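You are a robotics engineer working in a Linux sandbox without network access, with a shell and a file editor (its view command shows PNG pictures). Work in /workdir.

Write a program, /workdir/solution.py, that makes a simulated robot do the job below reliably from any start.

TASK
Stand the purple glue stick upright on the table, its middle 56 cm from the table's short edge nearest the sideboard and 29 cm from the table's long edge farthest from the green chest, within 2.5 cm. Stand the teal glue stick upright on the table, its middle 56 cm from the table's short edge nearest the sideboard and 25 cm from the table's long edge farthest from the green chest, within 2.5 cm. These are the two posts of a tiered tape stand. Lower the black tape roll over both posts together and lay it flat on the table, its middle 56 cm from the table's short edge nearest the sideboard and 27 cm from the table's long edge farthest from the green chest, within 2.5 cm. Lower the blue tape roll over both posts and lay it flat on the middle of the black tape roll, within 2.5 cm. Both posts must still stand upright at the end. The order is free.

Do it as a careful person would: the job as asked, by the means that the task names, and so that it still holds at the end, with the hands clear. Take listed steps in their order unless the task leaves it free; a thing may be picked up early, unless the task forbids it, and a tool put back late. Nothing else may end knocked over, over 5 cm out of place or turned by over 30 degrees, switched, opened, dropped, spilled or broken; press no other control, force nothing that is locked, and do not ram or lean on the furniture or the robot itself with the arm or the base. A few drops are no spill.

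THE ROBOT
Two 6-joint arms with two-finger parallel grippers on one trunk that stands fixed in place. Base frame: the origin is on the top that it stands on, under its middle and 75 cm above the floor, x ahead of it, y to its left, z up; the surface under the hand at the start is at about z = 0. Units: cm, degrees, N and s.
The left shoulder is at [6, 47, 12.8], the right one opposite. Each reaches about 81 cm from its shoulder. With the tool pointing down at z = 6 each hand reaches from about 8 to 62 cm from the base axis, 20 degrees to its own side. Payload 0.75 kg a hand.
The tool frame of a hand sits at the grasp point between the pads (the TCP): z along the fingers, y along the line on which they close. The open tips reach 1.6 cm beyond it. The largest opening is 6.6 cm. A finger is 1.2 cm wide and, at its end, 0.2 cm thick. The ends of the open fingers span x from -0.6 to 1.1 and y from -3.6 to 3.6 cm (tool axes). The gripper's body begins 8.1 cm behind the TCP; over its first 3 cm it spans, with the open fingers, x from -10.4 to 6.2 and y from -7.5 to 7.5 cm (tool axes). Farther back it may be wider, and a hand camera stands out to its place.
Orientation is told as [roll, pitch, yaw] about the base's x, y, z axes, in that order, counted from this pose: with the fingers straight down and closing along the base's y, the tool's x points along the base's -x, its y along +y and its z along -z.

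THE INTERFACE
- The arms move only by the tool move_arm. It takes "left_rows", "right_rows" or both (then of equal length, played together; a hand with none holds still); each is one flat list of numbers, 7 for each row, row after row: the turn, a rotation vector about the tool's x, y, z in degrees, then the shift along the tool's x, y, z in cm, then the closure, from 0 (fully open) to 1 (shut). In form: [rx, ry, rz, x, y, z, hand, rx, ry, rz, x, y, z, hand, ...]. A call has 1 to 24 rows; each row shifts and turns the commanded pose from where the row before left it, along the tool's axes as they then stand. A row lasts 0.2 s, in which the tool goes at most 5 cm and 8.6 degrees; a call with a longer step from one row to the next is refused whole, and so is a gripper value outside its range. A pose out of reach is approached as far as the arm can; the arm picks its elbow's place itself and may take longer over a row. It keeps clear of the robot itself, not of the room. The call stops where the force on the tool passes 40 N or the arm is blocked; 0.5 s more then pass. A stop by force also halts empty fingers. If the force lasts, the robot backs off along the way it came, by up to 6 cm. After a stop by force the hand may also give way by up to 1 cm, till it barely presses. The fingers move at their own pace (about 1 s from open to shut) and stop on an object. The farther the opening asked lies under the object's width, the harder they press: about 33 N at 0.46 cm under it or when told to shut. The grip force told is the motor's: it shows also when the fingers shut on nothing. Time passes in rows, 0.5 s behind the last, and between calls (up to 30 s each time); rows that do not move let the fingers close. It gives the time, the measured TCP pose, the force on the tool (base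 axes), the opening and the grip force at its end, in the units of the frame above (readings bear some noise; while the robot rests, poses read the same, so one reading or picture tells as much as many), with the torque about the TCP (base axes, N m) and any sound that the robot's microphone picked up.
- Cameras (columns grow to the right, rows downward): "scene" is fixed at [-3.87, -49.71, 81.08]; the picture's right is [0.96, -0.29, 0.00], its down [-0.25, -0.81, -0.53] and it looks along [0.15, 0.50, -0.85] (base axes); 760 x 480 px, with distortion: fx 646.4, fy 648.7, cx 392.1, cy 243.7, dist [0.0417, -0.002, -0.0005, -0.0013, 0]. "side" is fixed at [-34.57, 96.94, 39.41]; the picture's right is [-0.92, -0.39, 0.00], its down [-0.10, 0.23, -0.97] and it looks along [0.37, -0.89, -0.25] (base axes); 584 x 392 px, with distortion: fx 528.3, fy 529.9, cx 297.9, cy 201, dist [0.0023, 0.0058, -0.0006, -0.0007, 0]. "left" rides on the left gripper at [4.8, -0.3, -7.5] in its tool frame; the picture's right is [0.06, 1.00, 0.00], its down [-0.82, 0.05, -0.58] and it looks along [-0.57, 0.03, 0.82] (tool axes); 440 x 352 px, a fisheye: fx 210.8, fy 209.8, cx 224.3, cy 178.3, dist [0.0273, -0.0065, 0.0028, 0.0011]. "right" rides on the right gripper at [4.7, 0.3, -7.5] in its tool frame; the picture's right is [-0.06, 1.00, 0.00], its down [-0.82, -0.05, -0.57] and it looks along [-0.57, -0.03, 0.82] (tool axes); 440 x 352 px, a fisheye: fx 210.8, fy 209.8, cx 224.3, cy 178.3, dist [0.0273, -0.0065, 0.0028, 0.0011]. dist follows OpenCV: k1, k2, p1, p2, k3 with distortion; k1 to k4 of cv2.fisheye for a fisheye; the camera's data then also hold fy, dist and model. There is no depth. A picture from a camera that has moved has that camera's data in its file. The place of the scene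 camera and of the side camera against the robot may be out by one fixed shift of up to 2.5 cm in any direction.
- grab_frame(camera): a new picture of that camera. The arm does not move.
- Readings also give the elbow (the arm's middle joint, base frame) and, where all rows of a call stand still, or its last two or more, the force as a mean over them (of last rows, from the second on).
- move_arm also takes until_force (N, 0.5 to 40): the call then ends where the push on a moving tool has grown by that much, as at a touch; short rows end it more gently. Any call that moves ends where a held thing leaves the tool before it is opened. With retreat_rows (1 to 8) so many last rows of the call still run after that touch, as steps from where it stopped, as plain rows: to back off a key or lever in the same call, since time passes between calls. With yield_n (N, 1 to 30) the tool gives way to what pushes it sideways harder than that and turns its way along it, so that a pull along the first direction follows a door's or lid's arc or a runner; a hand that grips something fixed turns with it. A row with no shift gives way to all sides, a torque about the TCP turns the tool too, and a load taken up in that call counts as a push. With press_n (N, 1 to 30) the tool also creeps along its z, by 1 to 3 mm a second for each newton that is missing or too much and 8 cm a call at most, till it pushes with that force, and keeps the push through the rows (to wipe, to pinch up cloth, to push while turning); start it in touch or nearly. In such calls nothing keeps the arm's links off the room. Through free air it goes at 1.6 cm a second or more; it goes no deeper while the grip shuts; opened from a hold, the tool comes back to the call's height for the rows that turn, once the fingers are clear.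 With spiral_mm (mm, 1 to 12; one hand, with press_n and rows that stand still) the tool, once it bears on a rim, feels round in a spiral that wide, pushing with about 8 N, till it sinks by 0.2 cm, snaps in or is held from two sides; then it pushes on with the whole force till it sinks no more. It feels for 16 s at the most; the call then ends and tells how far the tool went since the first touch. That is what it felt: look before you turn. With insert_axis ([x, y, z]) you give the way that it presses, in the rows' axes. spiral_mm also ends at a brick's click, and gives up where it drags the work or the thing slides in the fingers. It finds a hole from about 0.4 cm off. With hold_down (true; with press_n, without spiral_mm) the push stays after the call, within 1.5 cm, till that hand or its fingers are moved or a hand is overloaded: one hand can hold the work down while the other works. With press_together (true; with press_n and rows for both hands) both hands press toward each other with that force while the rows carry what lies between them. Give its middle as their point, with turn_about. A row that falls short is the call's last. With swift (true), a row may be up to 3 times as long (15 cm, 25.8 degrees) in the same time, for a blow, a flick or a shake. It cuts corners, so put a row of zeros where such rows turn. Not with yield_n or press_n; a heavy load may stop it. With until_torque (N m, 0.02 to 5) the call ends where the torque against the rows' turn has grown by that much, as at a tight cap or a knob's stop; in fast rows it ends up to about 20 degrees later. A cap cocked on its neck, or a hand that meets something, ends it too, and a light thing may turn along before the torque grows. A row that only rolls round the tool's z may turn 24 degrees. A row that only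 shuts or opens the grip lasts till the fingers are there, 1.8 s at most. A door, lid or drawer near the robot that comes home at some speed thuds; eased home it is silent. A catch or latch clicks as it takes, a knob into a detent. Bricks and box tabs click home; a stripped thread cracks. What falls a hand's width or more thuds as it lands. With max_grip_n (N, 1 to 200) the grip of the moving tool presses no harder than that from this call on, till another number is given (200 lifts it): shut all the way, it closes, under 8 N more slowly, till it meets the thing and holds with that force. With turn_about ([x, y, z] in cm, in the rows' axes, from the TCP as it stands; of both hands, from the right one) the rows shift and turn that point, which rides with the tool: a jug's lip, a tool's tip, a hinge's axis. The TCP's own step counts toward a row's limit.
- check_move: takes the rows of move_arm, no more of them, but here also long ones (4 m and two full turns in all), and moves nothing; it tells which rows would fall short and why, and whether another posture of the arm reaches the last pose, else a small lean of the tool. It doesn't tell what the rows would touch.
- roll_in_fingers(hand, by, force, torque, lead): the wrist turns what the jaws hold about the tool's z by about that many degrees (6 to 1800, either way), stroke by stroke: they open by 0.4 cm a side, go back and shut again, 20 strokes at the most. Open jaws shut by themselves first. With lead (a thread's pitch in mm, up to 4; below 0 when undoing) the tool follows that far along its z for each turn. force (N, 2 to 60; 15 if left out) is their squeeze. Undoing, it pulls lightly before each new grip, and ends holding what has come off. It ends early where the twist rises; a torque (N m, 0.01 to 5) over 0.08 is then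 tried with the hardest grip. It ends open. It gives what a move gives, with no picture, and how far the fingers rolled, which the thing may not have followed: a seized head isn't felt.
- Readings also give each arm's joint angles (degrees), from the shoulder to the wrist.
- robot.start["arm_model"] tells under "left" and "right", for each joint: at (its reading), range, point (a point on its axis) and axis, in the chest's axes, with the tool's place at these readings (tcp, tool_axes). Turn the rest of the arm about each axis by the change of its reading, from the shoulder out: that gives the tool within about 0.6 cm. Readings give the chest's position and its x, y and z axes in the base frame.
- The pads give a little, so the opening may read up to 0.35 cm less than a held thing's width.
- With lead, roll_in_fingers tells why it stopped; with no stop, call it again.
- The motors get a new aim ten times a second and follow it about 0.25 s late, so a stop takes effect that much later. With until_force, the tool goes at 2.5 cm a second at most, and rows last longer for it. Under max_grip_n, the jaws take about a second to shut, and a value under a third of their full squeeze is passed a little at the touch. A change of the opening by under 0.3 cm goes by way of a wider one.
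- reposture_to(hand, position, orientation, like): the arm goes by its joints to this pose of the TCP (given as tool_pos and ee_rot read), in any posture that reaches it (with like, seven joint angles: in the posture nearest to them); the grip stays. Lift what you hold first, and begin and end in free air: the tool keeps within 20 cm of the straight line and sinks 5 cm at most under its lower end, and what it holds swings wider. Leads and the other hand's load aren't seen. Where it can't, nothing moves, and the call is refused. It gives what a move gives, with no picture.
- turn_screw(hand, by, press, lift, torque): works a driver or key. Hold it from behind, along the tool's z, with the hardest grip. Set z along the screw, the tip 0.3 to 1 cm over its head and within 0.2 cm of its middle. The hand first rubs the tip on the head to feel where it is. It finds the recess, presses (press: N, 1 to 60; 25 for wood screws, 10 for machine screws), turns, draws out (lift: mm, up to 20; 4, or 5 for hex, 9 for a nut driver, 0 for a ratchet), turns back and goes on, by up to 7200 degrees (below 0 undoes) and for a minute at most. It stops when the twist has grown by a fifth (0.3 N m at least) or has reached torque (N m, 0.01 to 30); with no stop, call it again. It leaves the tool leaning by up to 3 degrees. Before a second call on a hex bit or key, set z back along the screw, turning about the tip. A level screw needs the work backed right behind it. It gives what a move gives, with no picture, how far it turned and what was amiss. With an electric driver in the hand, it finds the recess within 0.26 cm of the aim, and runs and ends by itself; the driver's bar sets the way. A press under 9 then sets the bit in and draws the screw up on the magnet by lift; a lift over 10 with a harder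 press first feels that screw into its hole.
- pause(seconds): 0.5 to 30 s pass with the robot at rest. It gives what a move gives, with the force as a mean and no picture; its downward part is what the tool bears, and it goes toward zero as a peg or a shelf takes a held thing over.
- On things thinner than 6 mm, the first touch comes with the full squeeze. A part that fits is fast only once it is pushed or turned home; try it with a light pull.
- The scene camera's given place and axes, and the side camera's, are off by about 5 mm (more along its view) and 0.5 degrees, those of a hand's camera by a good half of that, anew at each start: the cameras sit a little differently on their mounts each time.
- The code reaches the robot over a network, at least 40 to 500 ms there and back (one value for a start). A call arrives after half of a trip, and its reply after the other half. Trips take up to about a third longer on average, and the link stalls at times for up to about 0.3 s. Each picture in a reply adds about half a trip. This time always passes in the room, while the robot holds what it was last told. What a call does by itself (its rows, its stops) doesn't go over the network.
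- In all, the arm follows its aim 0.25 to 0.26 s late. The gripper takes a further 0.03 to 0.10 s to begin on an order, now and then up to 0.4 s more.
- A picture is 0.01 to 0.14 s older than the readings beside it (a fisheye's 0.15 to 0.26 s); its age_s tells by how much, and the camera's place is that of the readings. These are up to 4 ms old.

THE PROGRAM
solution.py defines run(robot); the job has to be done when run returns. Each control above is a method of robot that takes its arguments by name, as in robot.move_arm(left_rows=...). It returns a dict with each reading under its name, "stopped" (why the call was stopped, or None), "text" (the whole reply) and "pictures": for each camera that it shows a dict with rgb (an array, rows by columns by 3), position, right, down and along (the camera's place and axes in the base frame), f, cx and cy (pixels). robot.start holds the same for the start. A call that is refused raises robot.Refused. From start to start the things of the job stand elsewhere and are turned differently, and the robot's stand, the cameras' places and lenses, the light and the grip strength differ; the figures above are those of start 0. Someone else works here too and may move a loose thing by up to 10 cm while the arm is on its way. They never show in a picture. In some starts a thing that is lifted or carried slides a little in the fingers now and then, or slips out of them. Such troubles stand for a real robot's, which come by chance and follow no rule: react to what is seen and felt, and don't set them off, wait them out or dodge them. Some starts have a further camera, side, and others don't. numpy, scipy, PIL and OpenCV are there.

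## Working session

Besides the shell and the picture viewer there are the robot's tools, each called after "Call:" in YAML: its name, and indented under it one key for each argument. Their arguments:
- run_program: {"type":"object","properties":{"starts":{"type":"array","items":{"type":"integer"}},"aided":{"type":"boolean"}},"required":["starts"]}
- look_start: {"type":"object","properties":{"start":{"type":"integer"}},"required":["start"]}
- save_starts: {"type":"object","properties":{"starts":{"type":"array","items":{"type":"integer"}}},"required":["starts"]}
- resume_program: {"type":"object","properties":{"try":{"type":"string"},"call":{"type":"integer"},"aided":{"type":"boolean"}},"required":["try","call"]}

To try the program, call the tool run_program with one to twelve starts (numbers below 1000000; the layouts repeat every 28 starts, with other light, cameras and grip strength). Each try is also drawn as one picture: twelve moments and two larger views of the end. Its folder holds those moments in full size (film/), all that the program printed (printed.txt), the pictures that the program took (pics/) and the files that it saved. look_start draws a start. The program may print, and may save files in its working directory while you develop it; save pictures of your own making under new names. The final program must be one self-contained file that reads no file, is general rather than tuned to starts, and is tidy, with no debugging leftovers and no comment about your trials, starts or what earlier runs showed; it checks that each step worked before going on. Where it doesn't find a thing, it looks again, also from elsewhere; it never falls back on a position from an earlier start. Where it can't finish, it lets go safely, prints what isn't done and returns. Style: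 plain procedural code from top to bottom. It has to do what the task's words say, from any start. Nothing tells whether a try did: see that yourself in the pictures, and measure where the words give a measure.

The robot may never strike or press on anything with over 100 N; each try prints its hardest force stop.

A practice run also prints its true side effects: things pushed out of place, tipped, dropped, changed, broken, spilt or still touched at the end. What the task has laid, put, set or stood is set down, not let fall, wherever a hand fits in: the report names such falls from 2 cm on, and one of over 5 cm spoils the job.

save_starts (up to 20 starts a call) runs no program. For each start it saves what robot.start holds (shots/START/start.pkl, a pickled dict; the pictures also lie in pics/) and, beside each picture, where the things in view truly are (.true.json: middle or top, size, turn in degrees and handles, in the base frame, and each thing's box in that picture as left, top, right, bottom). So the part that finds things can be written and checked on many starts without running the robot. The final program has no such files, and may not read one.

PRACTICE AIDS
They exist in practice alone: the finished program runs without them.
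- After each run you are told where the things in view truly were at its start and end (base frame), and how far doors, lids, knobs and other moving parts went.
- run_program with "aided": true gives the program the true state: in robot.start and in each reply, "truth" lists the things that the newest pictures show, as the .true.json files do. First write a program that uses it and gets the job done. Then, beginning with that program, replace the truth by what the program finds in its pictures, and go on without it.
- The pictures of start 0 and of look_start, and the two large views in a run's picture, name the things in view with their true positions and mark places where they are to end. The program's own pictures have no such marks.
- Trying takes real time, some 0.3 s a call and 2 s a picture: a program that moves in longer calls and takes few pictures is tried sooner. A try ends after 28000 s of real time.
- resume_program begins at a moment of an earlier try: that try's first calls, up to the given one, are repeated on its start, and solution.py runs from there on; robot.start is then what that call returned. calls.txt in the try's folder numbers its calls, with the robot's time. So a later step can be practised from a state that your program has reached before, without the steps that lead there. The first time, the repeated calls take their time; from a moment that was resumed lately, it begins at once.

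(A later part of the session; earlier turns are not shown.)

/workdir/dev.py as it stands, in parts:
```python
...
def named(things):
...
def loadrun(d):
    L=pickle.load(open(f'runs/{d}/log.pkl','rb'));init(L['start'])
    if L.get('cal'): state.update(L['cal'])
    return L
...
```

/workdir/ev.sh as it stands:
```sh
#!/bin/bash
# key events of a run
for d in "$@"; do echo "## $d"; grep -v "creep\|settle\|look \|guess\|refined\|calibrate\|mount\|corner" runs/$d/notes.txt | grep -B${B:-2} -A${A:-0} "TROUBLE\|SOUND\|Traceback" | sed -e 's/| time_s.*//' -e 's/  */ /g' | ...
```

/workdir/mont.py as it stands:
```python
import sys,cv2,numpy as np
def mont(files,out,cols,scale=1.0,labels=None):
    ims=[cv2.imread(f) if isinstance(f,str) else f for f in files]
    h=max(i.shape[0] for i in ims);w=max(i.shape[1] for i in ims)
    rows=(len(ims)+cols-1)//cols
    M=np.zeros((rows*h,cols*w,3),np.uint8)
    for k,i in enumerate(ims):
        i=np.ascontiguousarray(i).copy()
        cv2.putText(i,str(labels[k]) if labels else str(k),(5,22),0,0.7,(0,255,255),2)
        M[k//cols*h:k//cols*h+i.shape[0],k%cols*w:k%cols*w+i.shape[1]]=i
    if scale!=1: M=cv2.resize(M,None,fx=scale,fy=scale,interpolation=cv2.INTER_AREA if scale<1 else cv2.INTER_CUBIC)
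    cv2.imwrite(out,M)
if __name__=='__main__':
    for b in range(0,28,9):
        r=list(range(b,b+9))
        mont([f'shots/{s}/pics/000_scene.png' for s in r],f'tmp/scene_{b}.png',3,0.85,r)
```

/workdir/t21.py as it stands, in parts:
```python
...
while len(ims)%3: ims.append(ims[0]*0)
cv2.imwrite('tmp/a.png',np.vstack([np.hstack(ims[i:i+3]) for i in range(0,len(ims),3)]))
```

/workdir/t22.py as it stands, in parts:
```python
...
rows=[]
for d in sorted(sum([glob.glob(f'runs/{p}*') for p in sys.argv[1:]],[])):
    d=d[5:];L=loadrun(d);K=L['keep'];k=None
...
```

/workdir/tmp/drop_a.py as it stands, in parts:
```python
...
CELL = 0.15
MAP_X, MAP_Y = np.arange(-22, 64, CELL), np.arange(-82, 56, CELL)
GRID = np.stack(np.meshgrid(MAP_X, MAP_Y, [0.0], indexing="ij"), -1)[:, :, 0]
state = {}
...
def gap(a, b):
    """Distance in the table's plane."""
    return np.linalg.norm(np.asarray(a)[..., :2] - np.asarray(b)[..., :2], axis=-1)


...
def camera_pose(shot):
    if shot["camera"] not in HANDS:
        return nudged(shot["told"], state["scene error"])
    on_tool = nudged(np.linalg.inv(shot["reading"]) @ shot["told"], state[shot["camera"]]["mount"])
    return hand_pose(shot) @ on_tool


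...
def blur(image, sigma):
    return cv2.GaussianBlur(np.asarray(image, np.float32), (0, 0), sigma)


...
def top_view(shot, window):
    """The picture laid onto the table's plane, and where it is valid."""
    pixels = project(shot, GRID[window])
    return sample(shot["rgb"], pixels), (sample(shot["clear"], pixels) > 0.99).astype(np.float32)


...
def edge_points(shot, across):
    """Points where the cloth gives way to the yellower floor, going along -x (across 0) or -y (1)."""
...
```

Call:
run_program:
  starts: [17,18]
  aided: true

```text
start 17: the program ran to its end; ended at 952 s after 481 calls; force stops 0; side effects: packing tape doesn't lie flat; picture: runs/014_start17/film.png
truly, at the start (base frame, cm): glue stick middle [31.0, -14.1, 4.9], turned -17.0 degrees; work table top [32.6, 14.2, 0.0], turned 90.0 degrees; glue stick middle [28.8, -5.1, 4.9], turned 40.0 degrees; duct tape middle [12.7, -22.7, 2.4], turned -153.0 degrees; masking tape middle [2.9, 22.3, 1.3], turned 81.0 degrees; wooden stick middle [48.8, 2.1, 7.0], turned 158.0 degrees; fruit bread pack middle [46.9, 2.7, 3.0], turned -135.0 degrees; tub lid middle [32.0, 21.8, 7.4], turned 83.0 degrees; cake pack middle [46.1, 14.7, 3.1], turned 150.0 degrees; rubber stamp middle [37.0, -13.0, 3.9], turned 100.0 degrees; ice cream tub middle [32.0, 21.8, 3.8], turned 83.0 degrees; wooden bowl middle [54.0, 9.8, 3.1], turned 90.0 degrees; wafer pack middle [54.8, 8.0, 2.0], turned 155.0 degrees; drink sachet middle [55.9, 18.6, 4.8], turned 89.0 degrees; drink sachet middle [56.0, 18.8, 3.9], turned 86.0 degrees; drink sachet middle [56.1, 18.6, 3.1], turned 92.0 degrees
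truly, at the end (base frame, cm): glue stick middle [9.5, -17.4, 4.9], turned -8.0 degrees; glue stick middle [0.9, -23.3, 4.9], turned 112.0 degrees; duct tape middle [14.9, -16.3, 5.8], turned 144.0 degrees; masking tape middle [2.9, 22.3, 1.3], turned 81.0 degrees; pressed-flat bag blank middle [50.5, 41.1, 1.2], its own corners [[60.0, 39.7, 1.7], [47.6, 50.3, 1.0], [40.9, 42.4, 0.5], [53.3, 31.9, 1.1]], 100% lying open; pressed-flat bag blank middle [52.6, 40.8, 1.5], its own corners [[61.8, 37.9, 1.9], [51.3, 50.4, 1.5], [43.5, 43.8, 0.9], [53.9, 31.3, 1.4]], 100% lying open; top blank of the fanned pile middle [54.8, 42.6, 1.9], its own corners [[62.3, 37.5, 2.1], [53.8, 49.8, 1.9], [54.2, 51.8, 2.0], [63.4, 38.3, 2.2]], 52% lying open; pressed-flat bag blank middle [55.2, 42.3, 1.8], its own corners [[64.3, 38.9, 2.0], [54.5, 51.9, 1.8], [46.2, 45.7, 1.3], [56.0, 32.7, 1.6]], 100% lying open; pressed-flat bag blank middle [55.4, 40.9, 1.6], its own corners [[64.6, 38.1, 1.8], [54.0, 50.4, 1.6], [46.2, 43.7, 1.0], [56.8, 31.3, 1.3]], 100% lying open; plain paper slip middle [32.8, 41.6, 0.1], its own corners [[39.0, 34.8, 0.1], [41.1, 45.6, 0.1], [26.6, 48.4, 0.1], [24.5, 37.6, 0.1]], 100% lying open; clear plastic bag middle [31.7, 41.4, 0.8], its own corners [[38.5, 31.2, 0.0], [40.5, 50.2, 0.0], [20.0, 50.7, 0.2], [18.3, 34.5, 0.2]], 100% lying open; pressed-flat bag blank middle [56.0, 41.5, 1.4], its own corners [[65.5, 39.7, 1.6], [53.6, 50.8, 1.4], [46.6, 43.3, 0.8], [58.4, 32.2, 1.2]], 100% lying open; index card middle [41.0, -38.0, 0.1], turned 178.0 degrees; plain paper slip middle [31.7, 41.8, 0.1], its own corners [[38.3, 35.3, 0.1], [39.8, 46.2, 0.1], [25.1, 48.3, 0.1], [23.6, 37.4, 0.1]], 100% lying open; plain paper slip middle [30.6, 42.0, 0.0],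 its own corners [[37.5, 35.9, 0.0], [38.4, 46.8, 0.1], [23.7, 48.1, 0.0], [22.7, 37.2, 0.0]], 100% lying open; pressed-flat bag blank middle [57.2, 40.8, 1.3], its own corners [[66.7, 39.1, 1.4], [54.8, 50.1, 1.4], [47.8, 42.6, 0.8], [59.7, 31.5, 1.0]], 100% lying open
truly, parts that move: kitchen scale tare button slides from 0 (shut) to 2 (open) mm: -0 at the start, -0 to -0 on the way, -0 at the end
Looking again: the black tape roll isn't where it was
Looking again: dropped on purpose
Looking again: not found: black tape roll
Looking again: not found: black tape roll, purple glue stick
Looking again: not found: black tape roll
Looking again: not found: black tape roll
Looking again: not found: black tape roll, purple glue stick
Looking again: not found: black tape roll, purple glue stick
Looking again: not found: black tape roll
Looking again: not found: black tape roll, purple glue stick
Looking again: not found: black tape roll
Looking again: not found: black tape roll
Not done: purple glue stick, teal glue stick, black tape roll, blue tape roll

start 18: the program ran to its end; ended at 1194 s after 766 calls; force stops 0; side effects: none; picture: runs/014_start18/film.png
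truly, at the start (base frame, cm): glue stick middle [23.5, -7.3, 4.9], turned -171.0 degrees; work table top [32.6, 19.2, 0.0], turned 90.0 degrees; glue stick middle [12.7, 6.6, 4.9], turned 47.0 degrees; duct tape middle [3.1, -21.4, 2.4], turned 98.0 degrees; masking tape middle [11.9, 18.9, 1.3], turned -47.0 degrees; rubber stamp middle [37.0, -8.0, 3.9], turned 100.0 degrees; ink pad middle [35.0, -19.0, 0.8], turned 90.0 degrees; tub lid middle [32.0, 26.8, 7.4], turned 83.0 degrees; wooden stick middle [48.8, 7.1, 7.0], turned 158.0 degrees; fruit bread pack middle [46.9, 7.7, 3.0], turned -135.0 degrees; cake pack middle [46.1, 19.7, 3.1], turned 150.0 degrees; ice cream tub middle [32.0, 26.8, 3.8], turned 83.0 degrees; index card middle [41.0, -33.0, 0.1], turned 178.0 degrees; wooden bowl middle [54.0, 14.8, 3.1], turned 90.0 degrees; wafer pack middle [54.8, 13.0, 2.0], turned 155.0 degrees; drink sachet middle [55.9, 23.6, 4.8], turned 89.0 degrees
truly, at the end (base frame, cm): glue stick middle [18.5, -1.8, 4.9], turned -172.0 degrees; work table top [32.6, 19.2, 0.0], turned 90.0 degrees; glue stick middle [15.6, -1.8, 4.9], turned 83.0 degrees; duct tape middle [17.1, -0.8, 2.4], turned -136.0 degrees; masking tape middle [17.0, -0.6, 6.1], turned -44.0 degrees; pressed-flat bag blank middle [50.4, 46.1, 1.2], its own corners [[60.0, 44.8, 1.7], [47.6, 55.3, 1.0], [40.9, 47.5, 0.5], [53.3, 36.9, 1.1]], 100% lying open; pressed-flat bag blank middle [52.6, 45.8, 1.5], its own corners [[61.8, 42.9, 1.9], [51.3, 55.4, 1.5], [43.5, 48.8, 0.9], [53.9, 36.3, 1.4]], 100% lying open; top blank of the fanned pile middle [54.8, 47.6, 1.9], its own corners [[62.2, 42.6, 2.1], [53.7, 54.8, 1.9], [54.2, 56.8, 2.0], [63.4, 43.4, 2.2]], 52% lying open; pressed-flat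 bag blank middle [55.2, 47.3, 1.8], its own corners [[64.2, 43.9, 2.0], [54.4, 56.9, 1.8], [46.2, 50.7, 1.3], [56.0, 37.7, 1.6]], 100% lying open; pressed-flat bag blank middle [55.4, 45.9, 1.6], its own corners [[64.6, 43.1, 1.8], [54.0, 55.4, 1.6], [46.2, 48.7, 1.0], [56.8, 36.4, 1.3]], 100% lying open; pressed-flat bag blank middle [57.2, 45.9, 1.3], its own corners [[66.7, 44.1, 1.4], [54.7, 55.2, 1.4], [47.8, 47.6, 0.8], [59.7, 36.5, 1.0]], 100% lying open; plain paper slip middle [32.8, 46.6, 0.1], its own corners [[39.0, 39.8, 0.1], [41.1, 50.6, 0.1], [26.6, 53.4, 0.1], [24.5, 42.6, 0.1]], 100% lying open; clear plastic bag middle [31.7, 46.4, 0.8], its own corners [[38.5, 36.3, 0.0], [40.5, 55.2, 0.0], [19.9, 55.8, 0.2], [18.2, 39.5, 0.2]], 100% lying open; pressed-flat bag blank middle [58.0, 44.4, 1.1], its own corners [[67.6, 43.7, 1.3], [54.5, 53.4, 1.2], [48.4, 45.1, 0.7], [61.5, 35.4, 0.8]], 100% lying open; plain paper slip middle [31.7, 46.8, 0.1], its own corners [[38.2, 40.3, 0.1], [39.8, 51.2, 0.1], [25.1, 53.3, 0.1], [23.6, 42.4, 0.1]], 100% lying open; plain paper slip middle [30.6, 47.0, 0.0], its own corners [[37.5, 40.9, 0.0], [38.4, 51.8, 0.1], [23.7, 53.1, 0.0], [22.7, 42.2, 0.0]], 100% lying open
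truly, parts that move: kitchen scale tare button slides from 0 (shut) to 2 (open) mm: -0 at the start, -0 to -0 on the way, -0 at the end
Looking again: the black tape roll isn't where it was
Looking again: the right hand can't reach [ 17.1 -10.4  15.5]
Looking again: dropped on purpose
Looking again: the purple glue stick isn't where it was
The tape stand is built.
```

```bash
cd /workdir; B=6 ./ev.sh 014_start18 | cut -c1-200 | head -50; grep -h "plan \|DROP\|truth" runs/014_start18/notes.txt | awk '/DROP/{f=1} f' | grep -v "truth.* 1[0-9]\.[0-9], [0-9])$" | cut -c1-150 | head -30; echo; grep -h "plan \|DROP\|truth\|TROUBLE" runs/014_start17/notes.txt | awk '/DROP/{f=1} f' | cut -c1-150 | head -24
```

```text
## 014_start18
[111 t=180.9] plan black right cost 0.56 grip [ 4.15 -16.76 3.5 ] [-0. 0. 0.] end [17.75 4.32 3.5 ] [0. 0. 0.] axis [0. 0. 1.]
[112 t=186.7] travel [ 0.08 -0.23 -0.21 -1.57 0.69 -0.22] length 56.75 stretch 0.
[114 t=192.2] travel [ 0.07 0.13 0.16 0.24 -1.57 0.33] length 50.82 stretch 0.
[116 t=193.2] confirm black [ 3.93 -21.48 0. ] moved 0.06 q 0.95
[121 t=198.6] truth ('d', -1.7, -14.3, 2.4, 0)
[121 t=198.6] confirm black [ 4.18 -21.24 0. ] moved 0.34 q 0.28
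[124 t=203.4] TROUBLE the black tape roll isn't where it was
--
[164 t=287.4] confirm black [ -0.95 -14.39 0. ] moved 0.07 q 0.87
[166 t=289.4] truth ('d', -1.6, -14.2, 2.4, 0)
[166 t=289.4] held black [ 0.27 -4.68 3.33] [-0. 0. -1.] world [ -0.83 -14.37 0.16] [-0. -0. 1.] q 0.91 opening 1.9
[172 t=297.0] truth ('d', -1.6, -14.1, 14.4, 0)
[172 t=297.0] held black [ 0.25 -4.7 3.26] [ 0. 0.01 -1. ] world [ -0.82 -14.36 12.22] [0.01 0. 1. ] q 0.96 opening 1.88
[172 t=297.0] detour [np.float64(3.6533421745668235), np.float64(2.6339189583866363), np.float64(1.7286071813880755), np.float64(1.1571983526961809), np.float64(1.1412918455726313), np.float
[192 t=320.7] TROUBLE the right hand can't reach [ 17.1 -10.4 15.5]
--
[294 t=490.6] confirm purple [19.08 -1.62 0. ] moved 0.11 q 0.92
[295 t=492.4] travel [ 0.05 -0.23 -0.07 0.2 0. 0.1 ] length 2.8 stretch 0.
[296 t=492.4] truth ('m', 14.8, -0.3, 13.0, 1)
[296 t=492.4] held blue [ 0.18 -4.59 2.06] [-0.01 0.01 -1. ] world [15.35 -0.2 11.9 ] [ 0. -0. 1.] q 0.95 opening 1.54
[296 t=492.4] confirm teal [16.17 -1.62 0. ] moved 0.08 q 0.76
[297 t=494.3] DROP blue [ 2.9 -0.25 0. ]
[300 t=498.4] TROUBLE dropped on purpose
--
[453 t=725.8] truth ('g', 8.7, -10.6, 4.9, 0)
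[453 t=725.8] confirm teal [ 9.47 -10.57 0. ] moved 0.05 q 0.75
[453 t=725.8] ==== step purple [18.97 -1.71 0. ]
[453 t=725.8] plan purple right cost 0.3 grip [22.23 -1.16 7. ] [-2.99 6.76 0. ] end [19.17 -1.71 7.9 ] [0. 0. 0.] axis [0. 0. 1.]
[455 t=729.8] travel [ 0.13 0.15 0.04 0.42 -0.04 -0.15] length 16.8 stretch 1.29
[457 t=730.8] confirm purple [20.77 -2.07 -0.82] moved 0.59 q 0.21
[458 t=732.5] TROUBLE the purple glue stick isn't where it was
[297 t=494.3] DROP blue [ 2.9  -0.25  0.  ]
[301 t=498.4]     truth ('g', 19.4, -1.1, 4.7, 34) ('g', 14.6, -1.6, 4.9, 0) ('m', 22.5, -1.5, 5.2, 45)
[326 t=550.5] plan blue right cost 8.6 grip [22.49 -5.94  6.37] [ 62.94  -0.36 153.72] end [ 18.59 -23.49   2.1 ] [  0.   0. 165.] axis [0. 0. 1.]
[342 t=582.4]     truth ('m', 22.5, -1.7, 5.2, 45)
[348 t=589.9]     truth ('m', 22.4, -1.6, 16.7, 45)
[359 t=603.0]     truth ('m', 19.1, -19.0, 2.3, 1)
[368 t=613.8]     truth ('m', 19.2, -18.9, 1.3, 0)
[368 t=613.8] plan black left cost 4.9 grip [20.15  3.46  3.5 ] [  0.   0. -30.] end [18.36 18.64  3.5 ] [  0.   0. -30.] axis [0. 0. 1.]
[383 t=638.7]     truth ('g', 19.5, -1.4, 4.7, 35) ('g', 14.7, -1.7, 4.9, 0) ('d', 17.2, -0.9, 2.4, 0)
[386 t=641.7]     truth ('g', 19.6, -1.5, 4.7, 33) ('g', 15.0, -1.8, 4.9, 0) ('d', 17.3, -0.9, 2.4, 0)
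[403 t=662.2]     truth ('d', 15.4, 14.5, 3.6, 1)
[413 t=674.1]     truth ('d', 15.4, 14.4, 2.4, 0)
[413 t=674.1] plan teal right cost 0.17 grip [15.4  -1.54  7.9 ] [ -0.   0. -15.] end [  9.69 -10.65   7.9 ] [  0.  -0. -15.] axis [0. 0. 1.]
[429 t=697.3]     truth ('g', 15.0, -1.8, 4.8, 0)
[446 t=717.6]     truth ('g', 8.9, -10.5, 6.0, 1)
[453 t=725.8]     truth ('g', 8.7, -10.6, 4.9, 0)
[453 t=725.8] plan purple right cost 0.3 grip [22.23 -1.16  7.  ] [-2.99  6.76  0.  ] end [19.17 -1.71  7.9 ] [0. 0. 0.] axis [0. 0. 1.]
[485 t=785.1] plan purple right cost 2.28 grip [30.01 -0.91  2.1 ] [  6.83 -44.65  16.48] end [32.03 -0.72  7.57] [  51.48   22.59 -124.29] axis [0. 0
[485 t=785.1] plan purple right cost 2.01 grip [21.04 -1.93  2.12] [  4.82  19.61 -27.33] end [33.86  0.29  2.12] [  28.27    4.32 -160.35] axis [-0.9
[500 t=823.5]     truth ('g', 21.6, -2.8, 1.2, 90)
[506 t=830.8]     truth ('g', 21.6, -2.8, 13.5, 90)
[509 t=839.3]     truth ('g', 31.8, -0.3, 13.4, 90)
[518 t=849.4]     truth ('g', 32.0, -0.6, 2.6, 90)
[527 t=860.4]     truth ('g', 31.7, -0.1, 1.3, 90)
[527 t=860.4] plan purple left cost 2.1 grip [29.9  -0.53  2.18] [  5.29 -34.73  16.76] end [29.81 -5.77  7.41] [-64.67  25.28 124.24] axis [0. 0. 1.]
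[544 t=889.2]     truth ('g', 31.8, -0.1, 1.3, 90)
[550 t=896.6]     truth ('g', 31.7, -0.2, 13.4, 90)
[563 t=916.0]     truth ('g', 29.7, -6.6, 6.0, 1)
[571 t=925.9]     truth ('g', 29.8, -6.7, 4.9, 0)
[571 t=925.9] plan purple right cost 0. grip [30.74 -6.43  7.9 ] [ 0. -0.  0.] end [19.17 -1.71  7.9 ] [-0.  0.  0.] axis [0. 0. 1.]

[219 t=288.3] DROP black [ 2.22 -2.05  0.  ]
[222 t=292.5] TROUBLE dropped on purpose
[223 t=292.5]     truth ('g', 9.5, -17.4, 4.9, 0) ('g', 0.9, -23.3, 4.9, 0) ('d', 14.9, -16.3, 5.8, 90)
[249 t=338.1] TROUBLE not found: black tape roll
[275 t=411.1] TROUBLE not found: black tape roll, purple glue stick
[300 t=481.9] TROUBLE not found: black tape roll
[327 t=546.3] TROUBLE not found: black tape roll
[352 t=606.6] TROUBLE not found: black tape roll, purple glue stick
[377 t=675.0] TROUBLE not found: black tape roll, purple glue stick
[404 t=742.2] TROUBLE not found: black tape roll
[430 t=812.3] TROUBLE not found: black tape roll, purple glue stick
[455 t=884.4] TROUBLE not found: black tape roll
[481 t=951.6] TROUBLE not found: black tape roll
```

View /workdir/runs/014_start17/film.png

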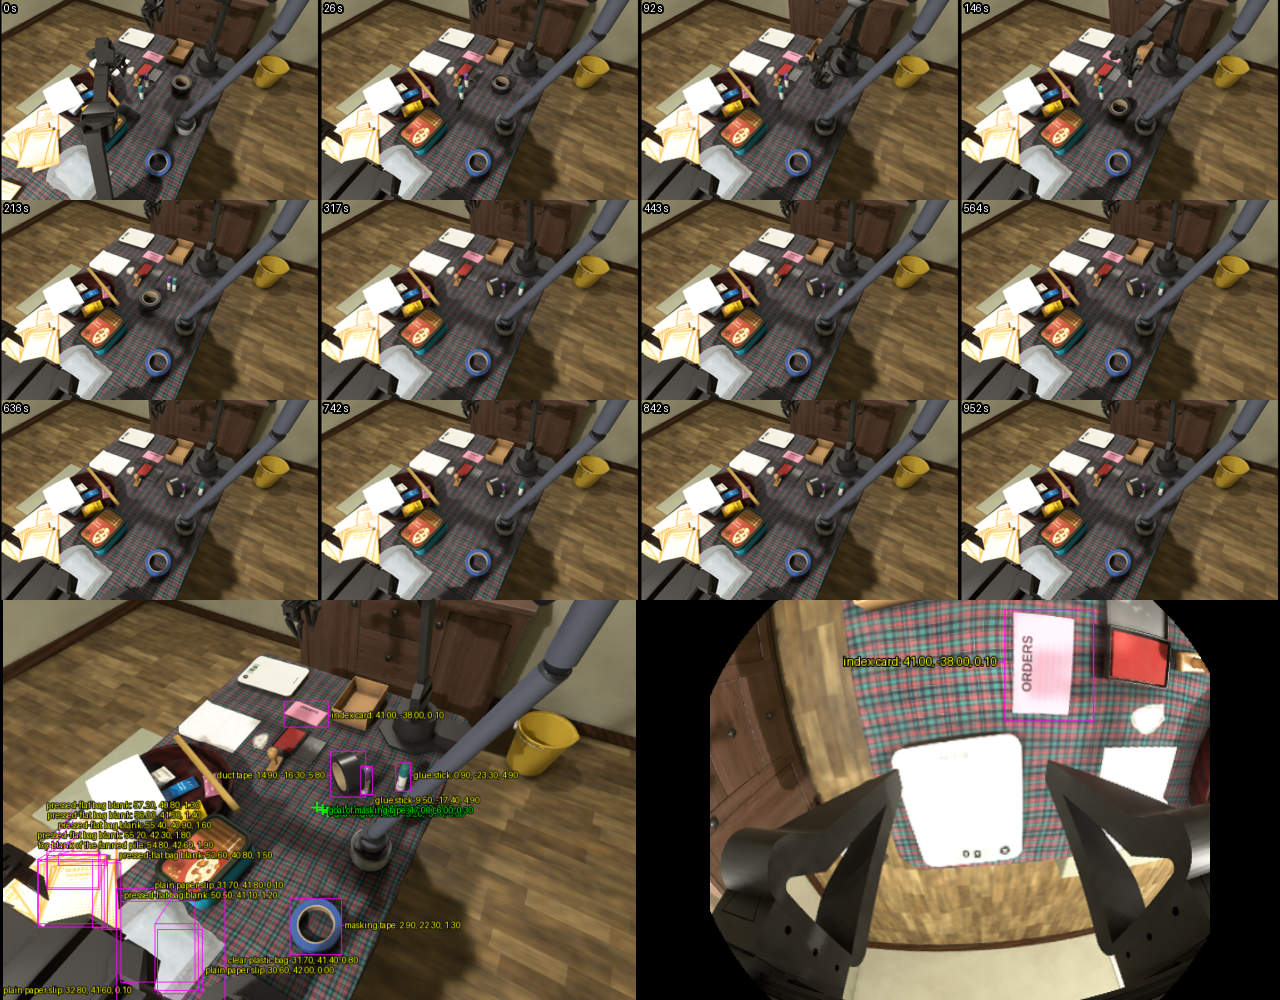

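```bash
cd /workdir && grep -v "creep\|travel\|settle\|held\|confirm" runs/014_start17/notes.txt | head -52 | cut -c1-170; awk -F'[][ ]' '$2>=158 && $2<=192' runs/014_start18/notes.txt | grep "plan\|detour\|travel\|TROUBLE" | cut -c1-400; grep -h "goal" runs/0{09,1}*/notes.txt | cut -c1-100
```

```text
[0 t=0.0] start
[1 t=0.0]     truth ('g', 31.0, -14.1, 4.9, 0) ('g', 28.8, -5.1, 4.9, 0) ('d', 12.7, -22.7, 2.4, 0) ('m', 2.9, 22.3, 1.3, 0)
[6 t=7.7] survey 0
[8 t=10.4] look 1 right 0 drift [0. 0. 0. 0. 0. 0.] at [ 22.   -28.14  21.99]
[11 t=12.6] look 2 right 0 drift [0. 0. 0. 0. 0. 0.] at [ 22.01 -10.04  22.  ]
[14 t=14.3] look 3 right 0 drift [0. 0. 0. 0. 0. 0.] at [21.08  0.14 17.53]
[17 t=17.1] look 4 right 0 drift [0. 0. 0. 0. 0. 0.] at [ 19.94 -13.84  19.23]
[19 t=22.2] look 5 right 0 drift [0. 0. 0. 0. 0. 0.] at [ 10.03 -20.08  19.9 ]
[21 t=25.9] look 6 right 0 drift [0. 0. 0. 0. 0. 0.] at [ 41.79 -49.78  21.9 ]
[24 t=29.2] look 7 left 0 drift [0. 0. 0. 0. 0. 0.] at [19.99 26.36 22.2 ]
[27 t=34.0] look 8 left 0 drift [0. 0. 0. 0. 0. 0.] at [ 9.89 22.02 19.77]
[29 t=37.3] look 9 left 0 drift [0. 0. 0. 0. 0. 0.] at [20.17  7.92 20.42]
[32 t=40.3] look 10 left 0 drift [0. 0. 0. 0. 0. 0.] at [20.03  7.89 18.09]
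[33 t=45.2] scenes 8
[33 t=45.2] mount right [ 0.53 -0.39 -0.23] 0.49
[33 t=45.2] mount left [-0.01 -0.1   0.07] 0.52
[33 t=45.2] calibrate 40 [173, 206, 188, 179, 113, 60, 136, 136, 170, 146] 9
[33 t=45.2] calibrate 8 [195, 234, 213, 227, 143, 0, 150, 144, 206, 183] 9
[33 t=45.2] calibrate 4 [194, 234, 211, 226, 144, 0, 149, 144, 207, 183] 9
[33 t=45.2] corner [23, 12] 17.28
[33 t=45.2] goal [ 17.05 -17.94   0.  ] [ 0.   0.  -0.4]
[33 t=45.2]   guess blue 48 {'level': 0} [ 3.05 22.5   0.  ] 1.
[33 t=45.2]   refined blue [ 3.29 22.25  0.  ] [-0.  0.  1.] 0.83
[33 t=45.2]   guess black 48 {'level': 0} [ 12.5 -22.3   0. ] 0.6
[33 t=45.2]   refined black [ 12.52 -22.5    0.  ] [-0.  0.  1.] 0.87
[33 t=45.2]   guess purple 48 {'tilt': 0} [ 30.7 -13.9   0. ] 0.77
[33 t=45.2]   refined purple [ 30.91 -14.12   0.  ] [-0. -0.  1.] 0.73
[33 t=45.2]   guess teal 48 {'tilt': 0} [28.6 -4.8  0. ] 0.84
[33 t=45.2]   refined teal [28.68 -5.17  0.  ] [-0.  0.  1.] 0.81
[33 t=45.2] ==== step purple [ 18.55 -18.44   0.  ]
[33 t=45.2] plan black right cost 0.14 grip [ 12.72 -17.73   3.5 ] [-0. -0.  0.] end [16.    2.57  3.5 ] [0. 0. 0.] axis [0. 0. 1.]
[37 t=80.9] look 11 right 68 drift [-0.07  0.44  0.56  0.47  0.02  0.27] at [ 12.56 -17.14  12.16]
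[42 t=85.1] look 12 right 59 drift [-0.25  0.37  0.23  0.05  0.04  0.37] at [ 12.53 -17.78   6.77]
[46 t=88.3] look 13 right 20 drift [-0.23  0.37  0.24  0.19  0.08  0.64] at [ 12.79 -17.67   3.61]
[48 t=89.7]     truth ('d', 12.6, -22.8, 2.4, 0)
[48 t=89.7] look 14 right 18 drift [-0.23  0.39  0.08  0.19  0.09  0.66] at [ 12.79 -17.76   3.35]
[54 t=95.9]     truth ('d', 12.7, -22.9, 14.5, 0)
[54 t=95.9] look 15 right 100 drift [-0.19  0.4  -0.15 -0.05 -0.1   0.14] at [ 12.82 -17.8   15.13]
[56 t=98.5]     truth ('d', 15.6, -2.5, 14.4, 2)
[56 t=98.5] look 16 right 73 drift [-0.19 -0.5   0.1   0.12 -0.11  0.09] at [15.97  1.65 15.29]
[65 t=106.8]     truth ('d', 15.8, -1.6, 3.4, 2)
[65 t=106.8] look 17 right 19 drift [-0.16  0.27  0.37  0.03 -0.03  0.24] at [16.31  3.29  4.68]
[74 t=115.8]     truth ('d', 15.7, -2.1, 2.4, 0)
[74 t=115.8] look 18 right 109 drift [-0.12  0.08 -0.23 -0.02 -0.03  0.12] at [16.23  2.53 13.19]
[74 t=115.8] ==== step purple [ 18.55 -18.44   0.  ]
[74 t=115.8] plan purple right cost 0.81 grip [ 31.1  -14.17   7.9 ] [  0.  -0. -15.] end [ 18.75 -18.44   7.9 ] [0. 0. 0.] axis [0. 0. 1.]
[78 t=120.3] look 19 right 125 drift [-0.26  0.18 -0.05  0.03  0.03  0.24] at [ 30.87 -14.23  16.13]
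[83 t=124.7] look 20 right 87 drift [-0.3   0.16  0.1   0.09 -0.    0.23] at [ 30.8  -14.23  11.46]
[87 t=127.9] look 21 right 57 drift [-0.34  0.19  0.09 -0.14 -0.02  0.25] at [ 30.93 -14.16   7.9 ]
[89 t=129.4]     truth ('g', 30.9, -14.3, 4.9, 1)
[89 t=129.4] look 22 right 60 drift [-0.32  0.21 -0.07 -0.16  0.08  0.22] at [ 30.97 -14.22   7.58]
[95 t=135.6]     truth ('g', 31.0, -14.4, 16.9, 1)
[172 t=297.0] detour [np.float64(3.6533421745668235), np.float64(2.6339189583866363), np.float64(1.7286071813880755), np.float64(1.1571983526961809), np.float64(1.1412918455726313), np.float64(1.124174001144148), np.float64(1.1058775696456102), np.float64(1.2875769053855342), np.float64(2.3918714688029192), np.float64(3.8934011219848124), np.float64(5.678714667439712), np.float64(7.620893218751661
[192 t=320.7] TROUBLE the right hand can't reach [ 17.1 -10.4  15.5]
[27 t=46.9] goal [16.13 -6.32  0.  ] [0.  0.  0.3]
[27 t=43.4] goal [ 16.98 -11.19   0.  ] [0.  0.  0.6]
[227 t=410.3] goal [14.13  0.34  0.  ] [ 0.   0.  -0.3]
[26 t=48.8] goal [17.23 -6.41  0.  ] [0.  0.  0.1]
[27 t=53.3] goal [17.57 -6.07  0.  ] [ 0.   0.  -0.7]
[27 t=46.0] goal [17.43 -1.58  0.  ] [ 0.  0. -0.]
[33 t=48.2] goal [17.03 -6.48  0.  ] [0.  0.  0.3]
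[33 t=44.4] goal [16.56 -6.52  0.  ] [ 0.   0.  -0.1]
[33 t=45.6] goal [16.4  -1.64  0.  ] [ 0.   0.  -0.3]
[33 t=47.9] goal [17.38 -1.58  0.  ] [0.  0.  0.1]
[33 t=54.8] goal [16.8  -6.23  0.  ] [0.  0.  0.3]
[33 t=49.3] goal [17.03 -6.15  0.  ] [0.  0.  0.2]
[33 t=45.3] goal [17.07 -6.01  0.  ] [0.  0.  0.5]
[33 t=49.6] goal [17.04 -6.2   0.  ] [0.  0.  0.2]
[33 t=45.4] goal [16.99 -6.13  0.  ] [0.  0.  0.6]
[33 t=48.5] goal [17.33 -5.84  0.  ] [0.  0.  0.1]
[33 t=46.0] goal [16.7  -6.45  0.  ] [0.  0.  0.9]
[33 t=45.2] goal [ 17.05 -17.94   0.  ] [ 0.   0.  -0.4]
[33 t=53.4] goal [17.47 -1.21  0.  ] [0.  0.  1.3]
```

```bash
cd /workdir && cat > t23.py <<'E'
# top views with edge points
import sys
from dev import *
L=loadrun(sys.argv[1]);K=L['keep'][:11]
ims=[]
for k in map(int,sys.argv[2:]):
    s=K[k]
    if k==0: s['pose']=camera_pose(s)
    c,v=top_view(s,np.s_[:,:]); im=np.clip(c*v[...,None],0,255).astype(np.uint8)[...,::-1].copy()
    for across in (0,1) if k else ():
        for p in edge_points(s,across): cv2.circle(im,(int((p[1]-MAP_Y[0])/CELL),int((p[0]-MAP_X[0])/CELL)),4,(0,255,255) if across else (0,255,0),-1)
    for y in (-62,): cv2.line(im,(int((y-MAP_Y[0])/CELL),0),(int((y-MAP_Y[0])/CELL),30),(0,0,255),2)
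    ims.append(im[::-1,::-1][:,300:])
cv2.imwrite('tmp/a.png',np.vstack([np.hstack(ims[:2]),np.hstack(ims[2:4])]))
E
python3 t23.py 014_start17 0 6 1 5
```

```text
(no output)
```

View /workdir/tmp/a.png

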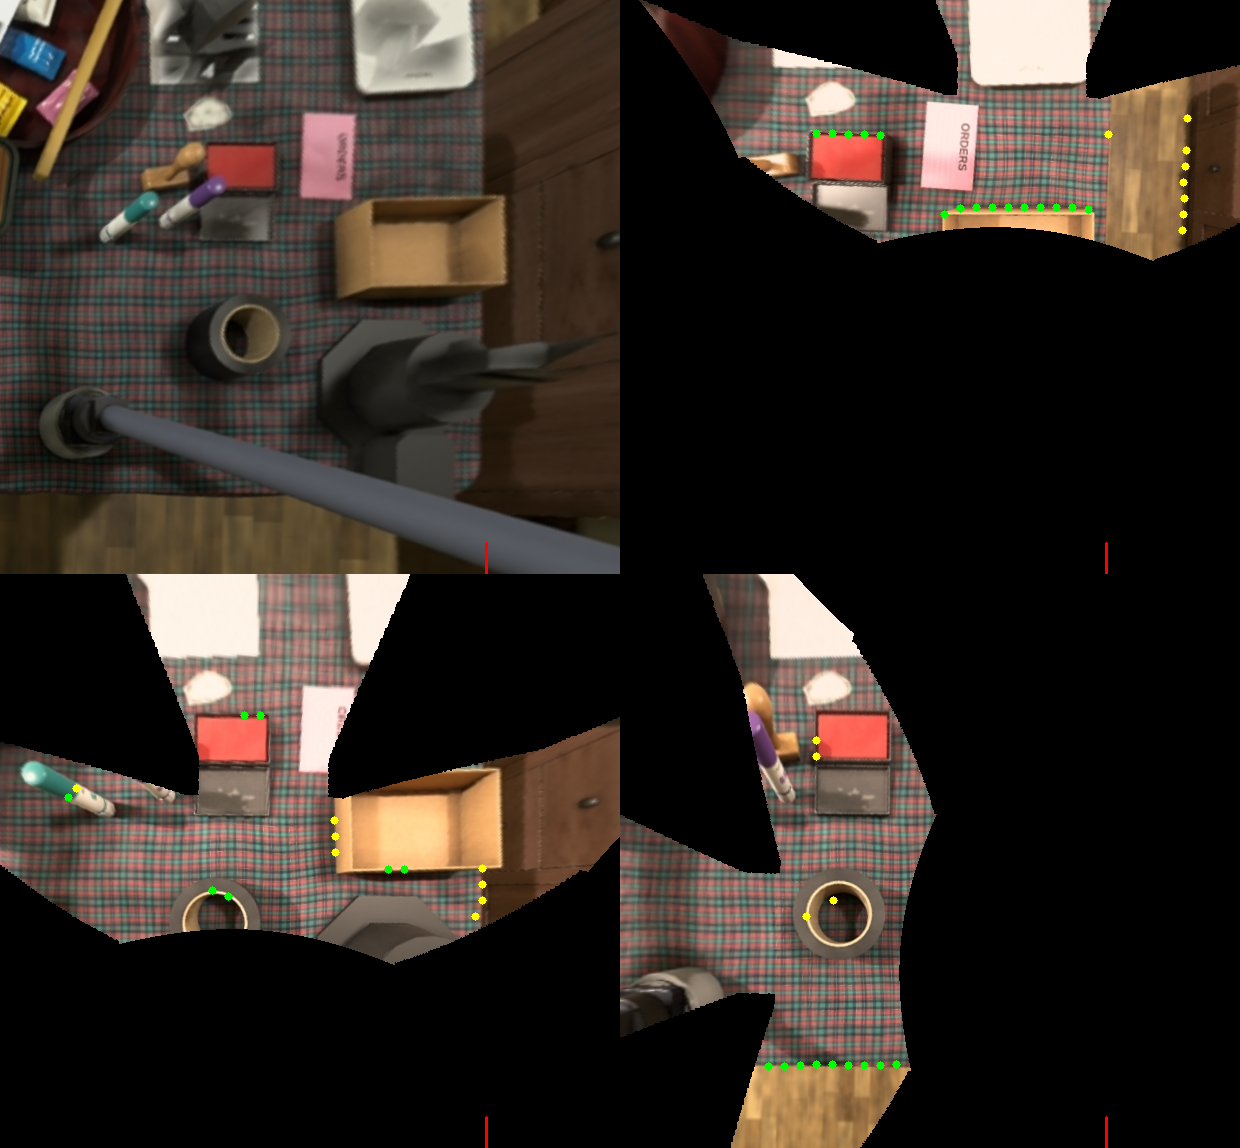

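```bash
cd /workdir
cat > t24.py <<'E'
# features at candidate edges
import sys
from dev import *
rows=[]
for d in sorted(sum([glob.glob(f'runs/{p}*') for p in sys.argv[1:]],[])):
    d=d[5:];L=loadrun(d);K=L['keep'][:11]
    if ('gains','right') not in state or 'truth' not in K[0] or not K[0]['truth']: continue
    T=[named(s['truth']) for s in K if s.get('truth')]; T=[t['table'] for t in T if 'table' in t]
    if not T: continue
    ye=[v for k,v in T[0].items() if k in('centre','top')][0][1]-76.2
    for s in K[1:]:
        c,v=top_view(s,np.s_[:,:]); c=c*state['gains',s['camera']]; tot=c.sum(2)+15
        v=v*(gap(GRID,s['pose'][:3,3])<1.2*s['pose'][2,3])
        red=(c[...,0]-c[...,1])/tot; hp=np.abs(blur(red,1)-blur(red,6)); bl=c[...,2]/(c.sum(2)+3)
        for across,e in ((0,-10),(1,ye)):
            for p in edge_points(s,across):
                if p[across]>(0,-45)[across]: continue
                i,j=int((p[0]-MAP_X[0])/CELL),int((p[1]-MAP_Y[0])/CELL)
                ins=np.s_[i+4:i+24,j-8:j+8] if across==0 else np.s_[i-8:i+8,j+4:j+24]
                out=np.s_[i-24:i-4,j-8:j+8] if across==0 else np.s_[i-8:i+8,j-24:j-4]
                if bl[out].size==0: continue
                rows.append((abs(p[across]-e)<1.5,across,bl[ins].mean(),bl[out].mean(),hp[ins].mean()*100,hp[out].mean()*100,p[across]-e))
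R=np.array(rows)
for good in (1,0):
    for a in (0,1):
        s=(R[:,0]==good)&(R[:,1]==a)
        if s.any(): print(good,a,s.sum()); print((np.percentile(R[s,2:],[0,2,10,50,90,98,100],axis=0)*[100,100,1,1,1]).T)
E
python3 t24.py 009 01; grep -h "mount" runs/0{09,1}*/notes.txt | awk '{printf "%s %s %s %s %s %s | ", $4,$5,$6,$7,$8,$9; if(NR%4==0) print ""}'
```

```text
1 0 313
[[30.2  30.53 31.04 32.74 33.91 34.29 34.39]
 [22.45 22.7  22.96 23.46 23.9  24.13 24.37]
 [ 2.06  4.    4.31  5.11  5.59  5.85  6.02]
 [ 0.14  0.2   0.26  0.41  0.61  0.83  0.96]
 [-1.13 -0.53 -0.2   0.52  0.94  1.27  1.42]]
1 1 158
[[27.39 27.66 30.96 33.35 33.88 34.08 34.25]
 [18.89 19.97 21.02 26.23 27.41 28.7  29.48]
 [ 0.57  2.7   3.36  4.58  5.26  5.52  5.75]
 [ 0.09  0.11  0.14  0.21  0.89  1.33  1.41]
 [-0.77 -0.47 -0.27  0.18  0.63  1.03  1.38]]
0 0 30
[[30.65 30.94 32.01 39.22 45.49 47.81 47.84]
 [23.28 23.36 23.67 31.98 32.96 33.6  33.63]
 [ 0.49  1.27  2.7   3.4   4.1   4.94  5.24]
 [ 0.2   0.23  0.41  4.12  5.07  5.35  5.55]
 [ 1.57  1.57  1.71  8.02  9.37  9.8   9.97]]
0 1 55
[[ 23.52  23.77  24.11  25.42  33.68  33.86  33.96]
 [ 18.05  18.37  19.18  20.85  26.48  28.54  30.17]
 [  0.29   0.3    0.34   0.64   4.81   5.21   5.27]
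 [  0.13   0.16   0.36   0.77   1.16   1.7    2.62]
 [-15.17 -15.15 -13.68  -2.27   5.52  18.83  21.98]]
right [ 0.03 0.15 -0.02] 0.5 | left [ 0.16 0.13 -0.44] 0.57 | right [ 0.17 -0.18 -0.39] 0.51 | left [-0.16 0.17 -0.28] 0.57  | 
right [-0.1 -0.18 0.35] 0.53  | left [-0.14 0.07 -0.32] 0.43  | right [-0.1 -0.2 0.37] 0.58  | left [-0.15 0.07 -0.33] 0.46  | 
right [-0.1 -0.18 0.35] 0.57  | left [-0.14 0.06 -0.34] 0.49  | right [-0.1 -0.18 0.35] 0.56  | left [-0.13 0.06 -0.33] 0.44  | 
right [-0.1 -0.18 0.39] 0.55  | left [-0.13 0.07 -0.3 ] 0.48 | right [-0.09 -0.17 0.34] 0.56  | left [-0.13 0.07 -0.33] 0.51  | 
right [-0.1 -0.17 0.35] 0.54  | left [-0.14 0.07 -0.35] 0.44  | right [-0.12 -0.2 0.36] 0.57  | left [-0.13 0.03 -0.33] 0.46  | 
right [-0.09 -0.18 0.36] 0.57  | left [-0.16 0.07 -0.3 ] 0.49 | right [-0.3 0.27 0.13] 0.5  | left [ 0.03 -0.22 -0.01] 0.53 | 
right [ 0.18 -0.16 -0.22] 0.53 | left [-0.03 0.23 0.15] 0.55  | right [ 0.07 0.23 -0.39] 0.49 | left [-0.12 -0.01 0.09] 0.47  | 
right [ 0.09 0.33 -0.22] 0.5 | left [ 0.1 0.32 -0.27] 0.5 | right [-0.3 -0.07 -0.2 ] 0.46 | left [-0.23 0.26 -0.18] 0.54  | 
right [-0.1 -0.18 0.36] 0.54  | left [-0.13 0.06 -0.34] 0.45  | right [ 0.07 0.24 -0.37] 0.49 | left [-0.13 -0.03 0.12] 0.47  | 
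right [-0.01 0.4 -0.3 ] 0.5 | left [-0.24 0.13 0.09] 0.54  | right [-0.04 0.18 -0.16] 0.51  | left [-0.33 -0.16 0.57] 0.53  | 
right [-0.22 -0.39 0.32] 0.5  | left [-0.09 0.1 0.07] 0.53  | right [-0.07 0.15 -0.09] 0.5  | left [-0.32 -0.16 0.57] 0.54  | 
right [-0.2 -0.39 0.27] 0.5  | left [-0.1 0.12 0.09] 0.53  | right [ 0.13 -0.06 0.01] 0.5 | left [-0.45 -0.09 0.55] 0.51  | 
right [0.23 0.1 0.24] 0.49  | left [-0.12 -0.07 0.24] 0.56  | right [ 0.53 -0.39 -0.23] 0.49 | left [-0.01 -0.1 0.07] 0.52  | 
right [ 0.12 0.01 -0.43] 0.53 | left [ 0.37 -0.12 -0.46] 0.51 | 
```

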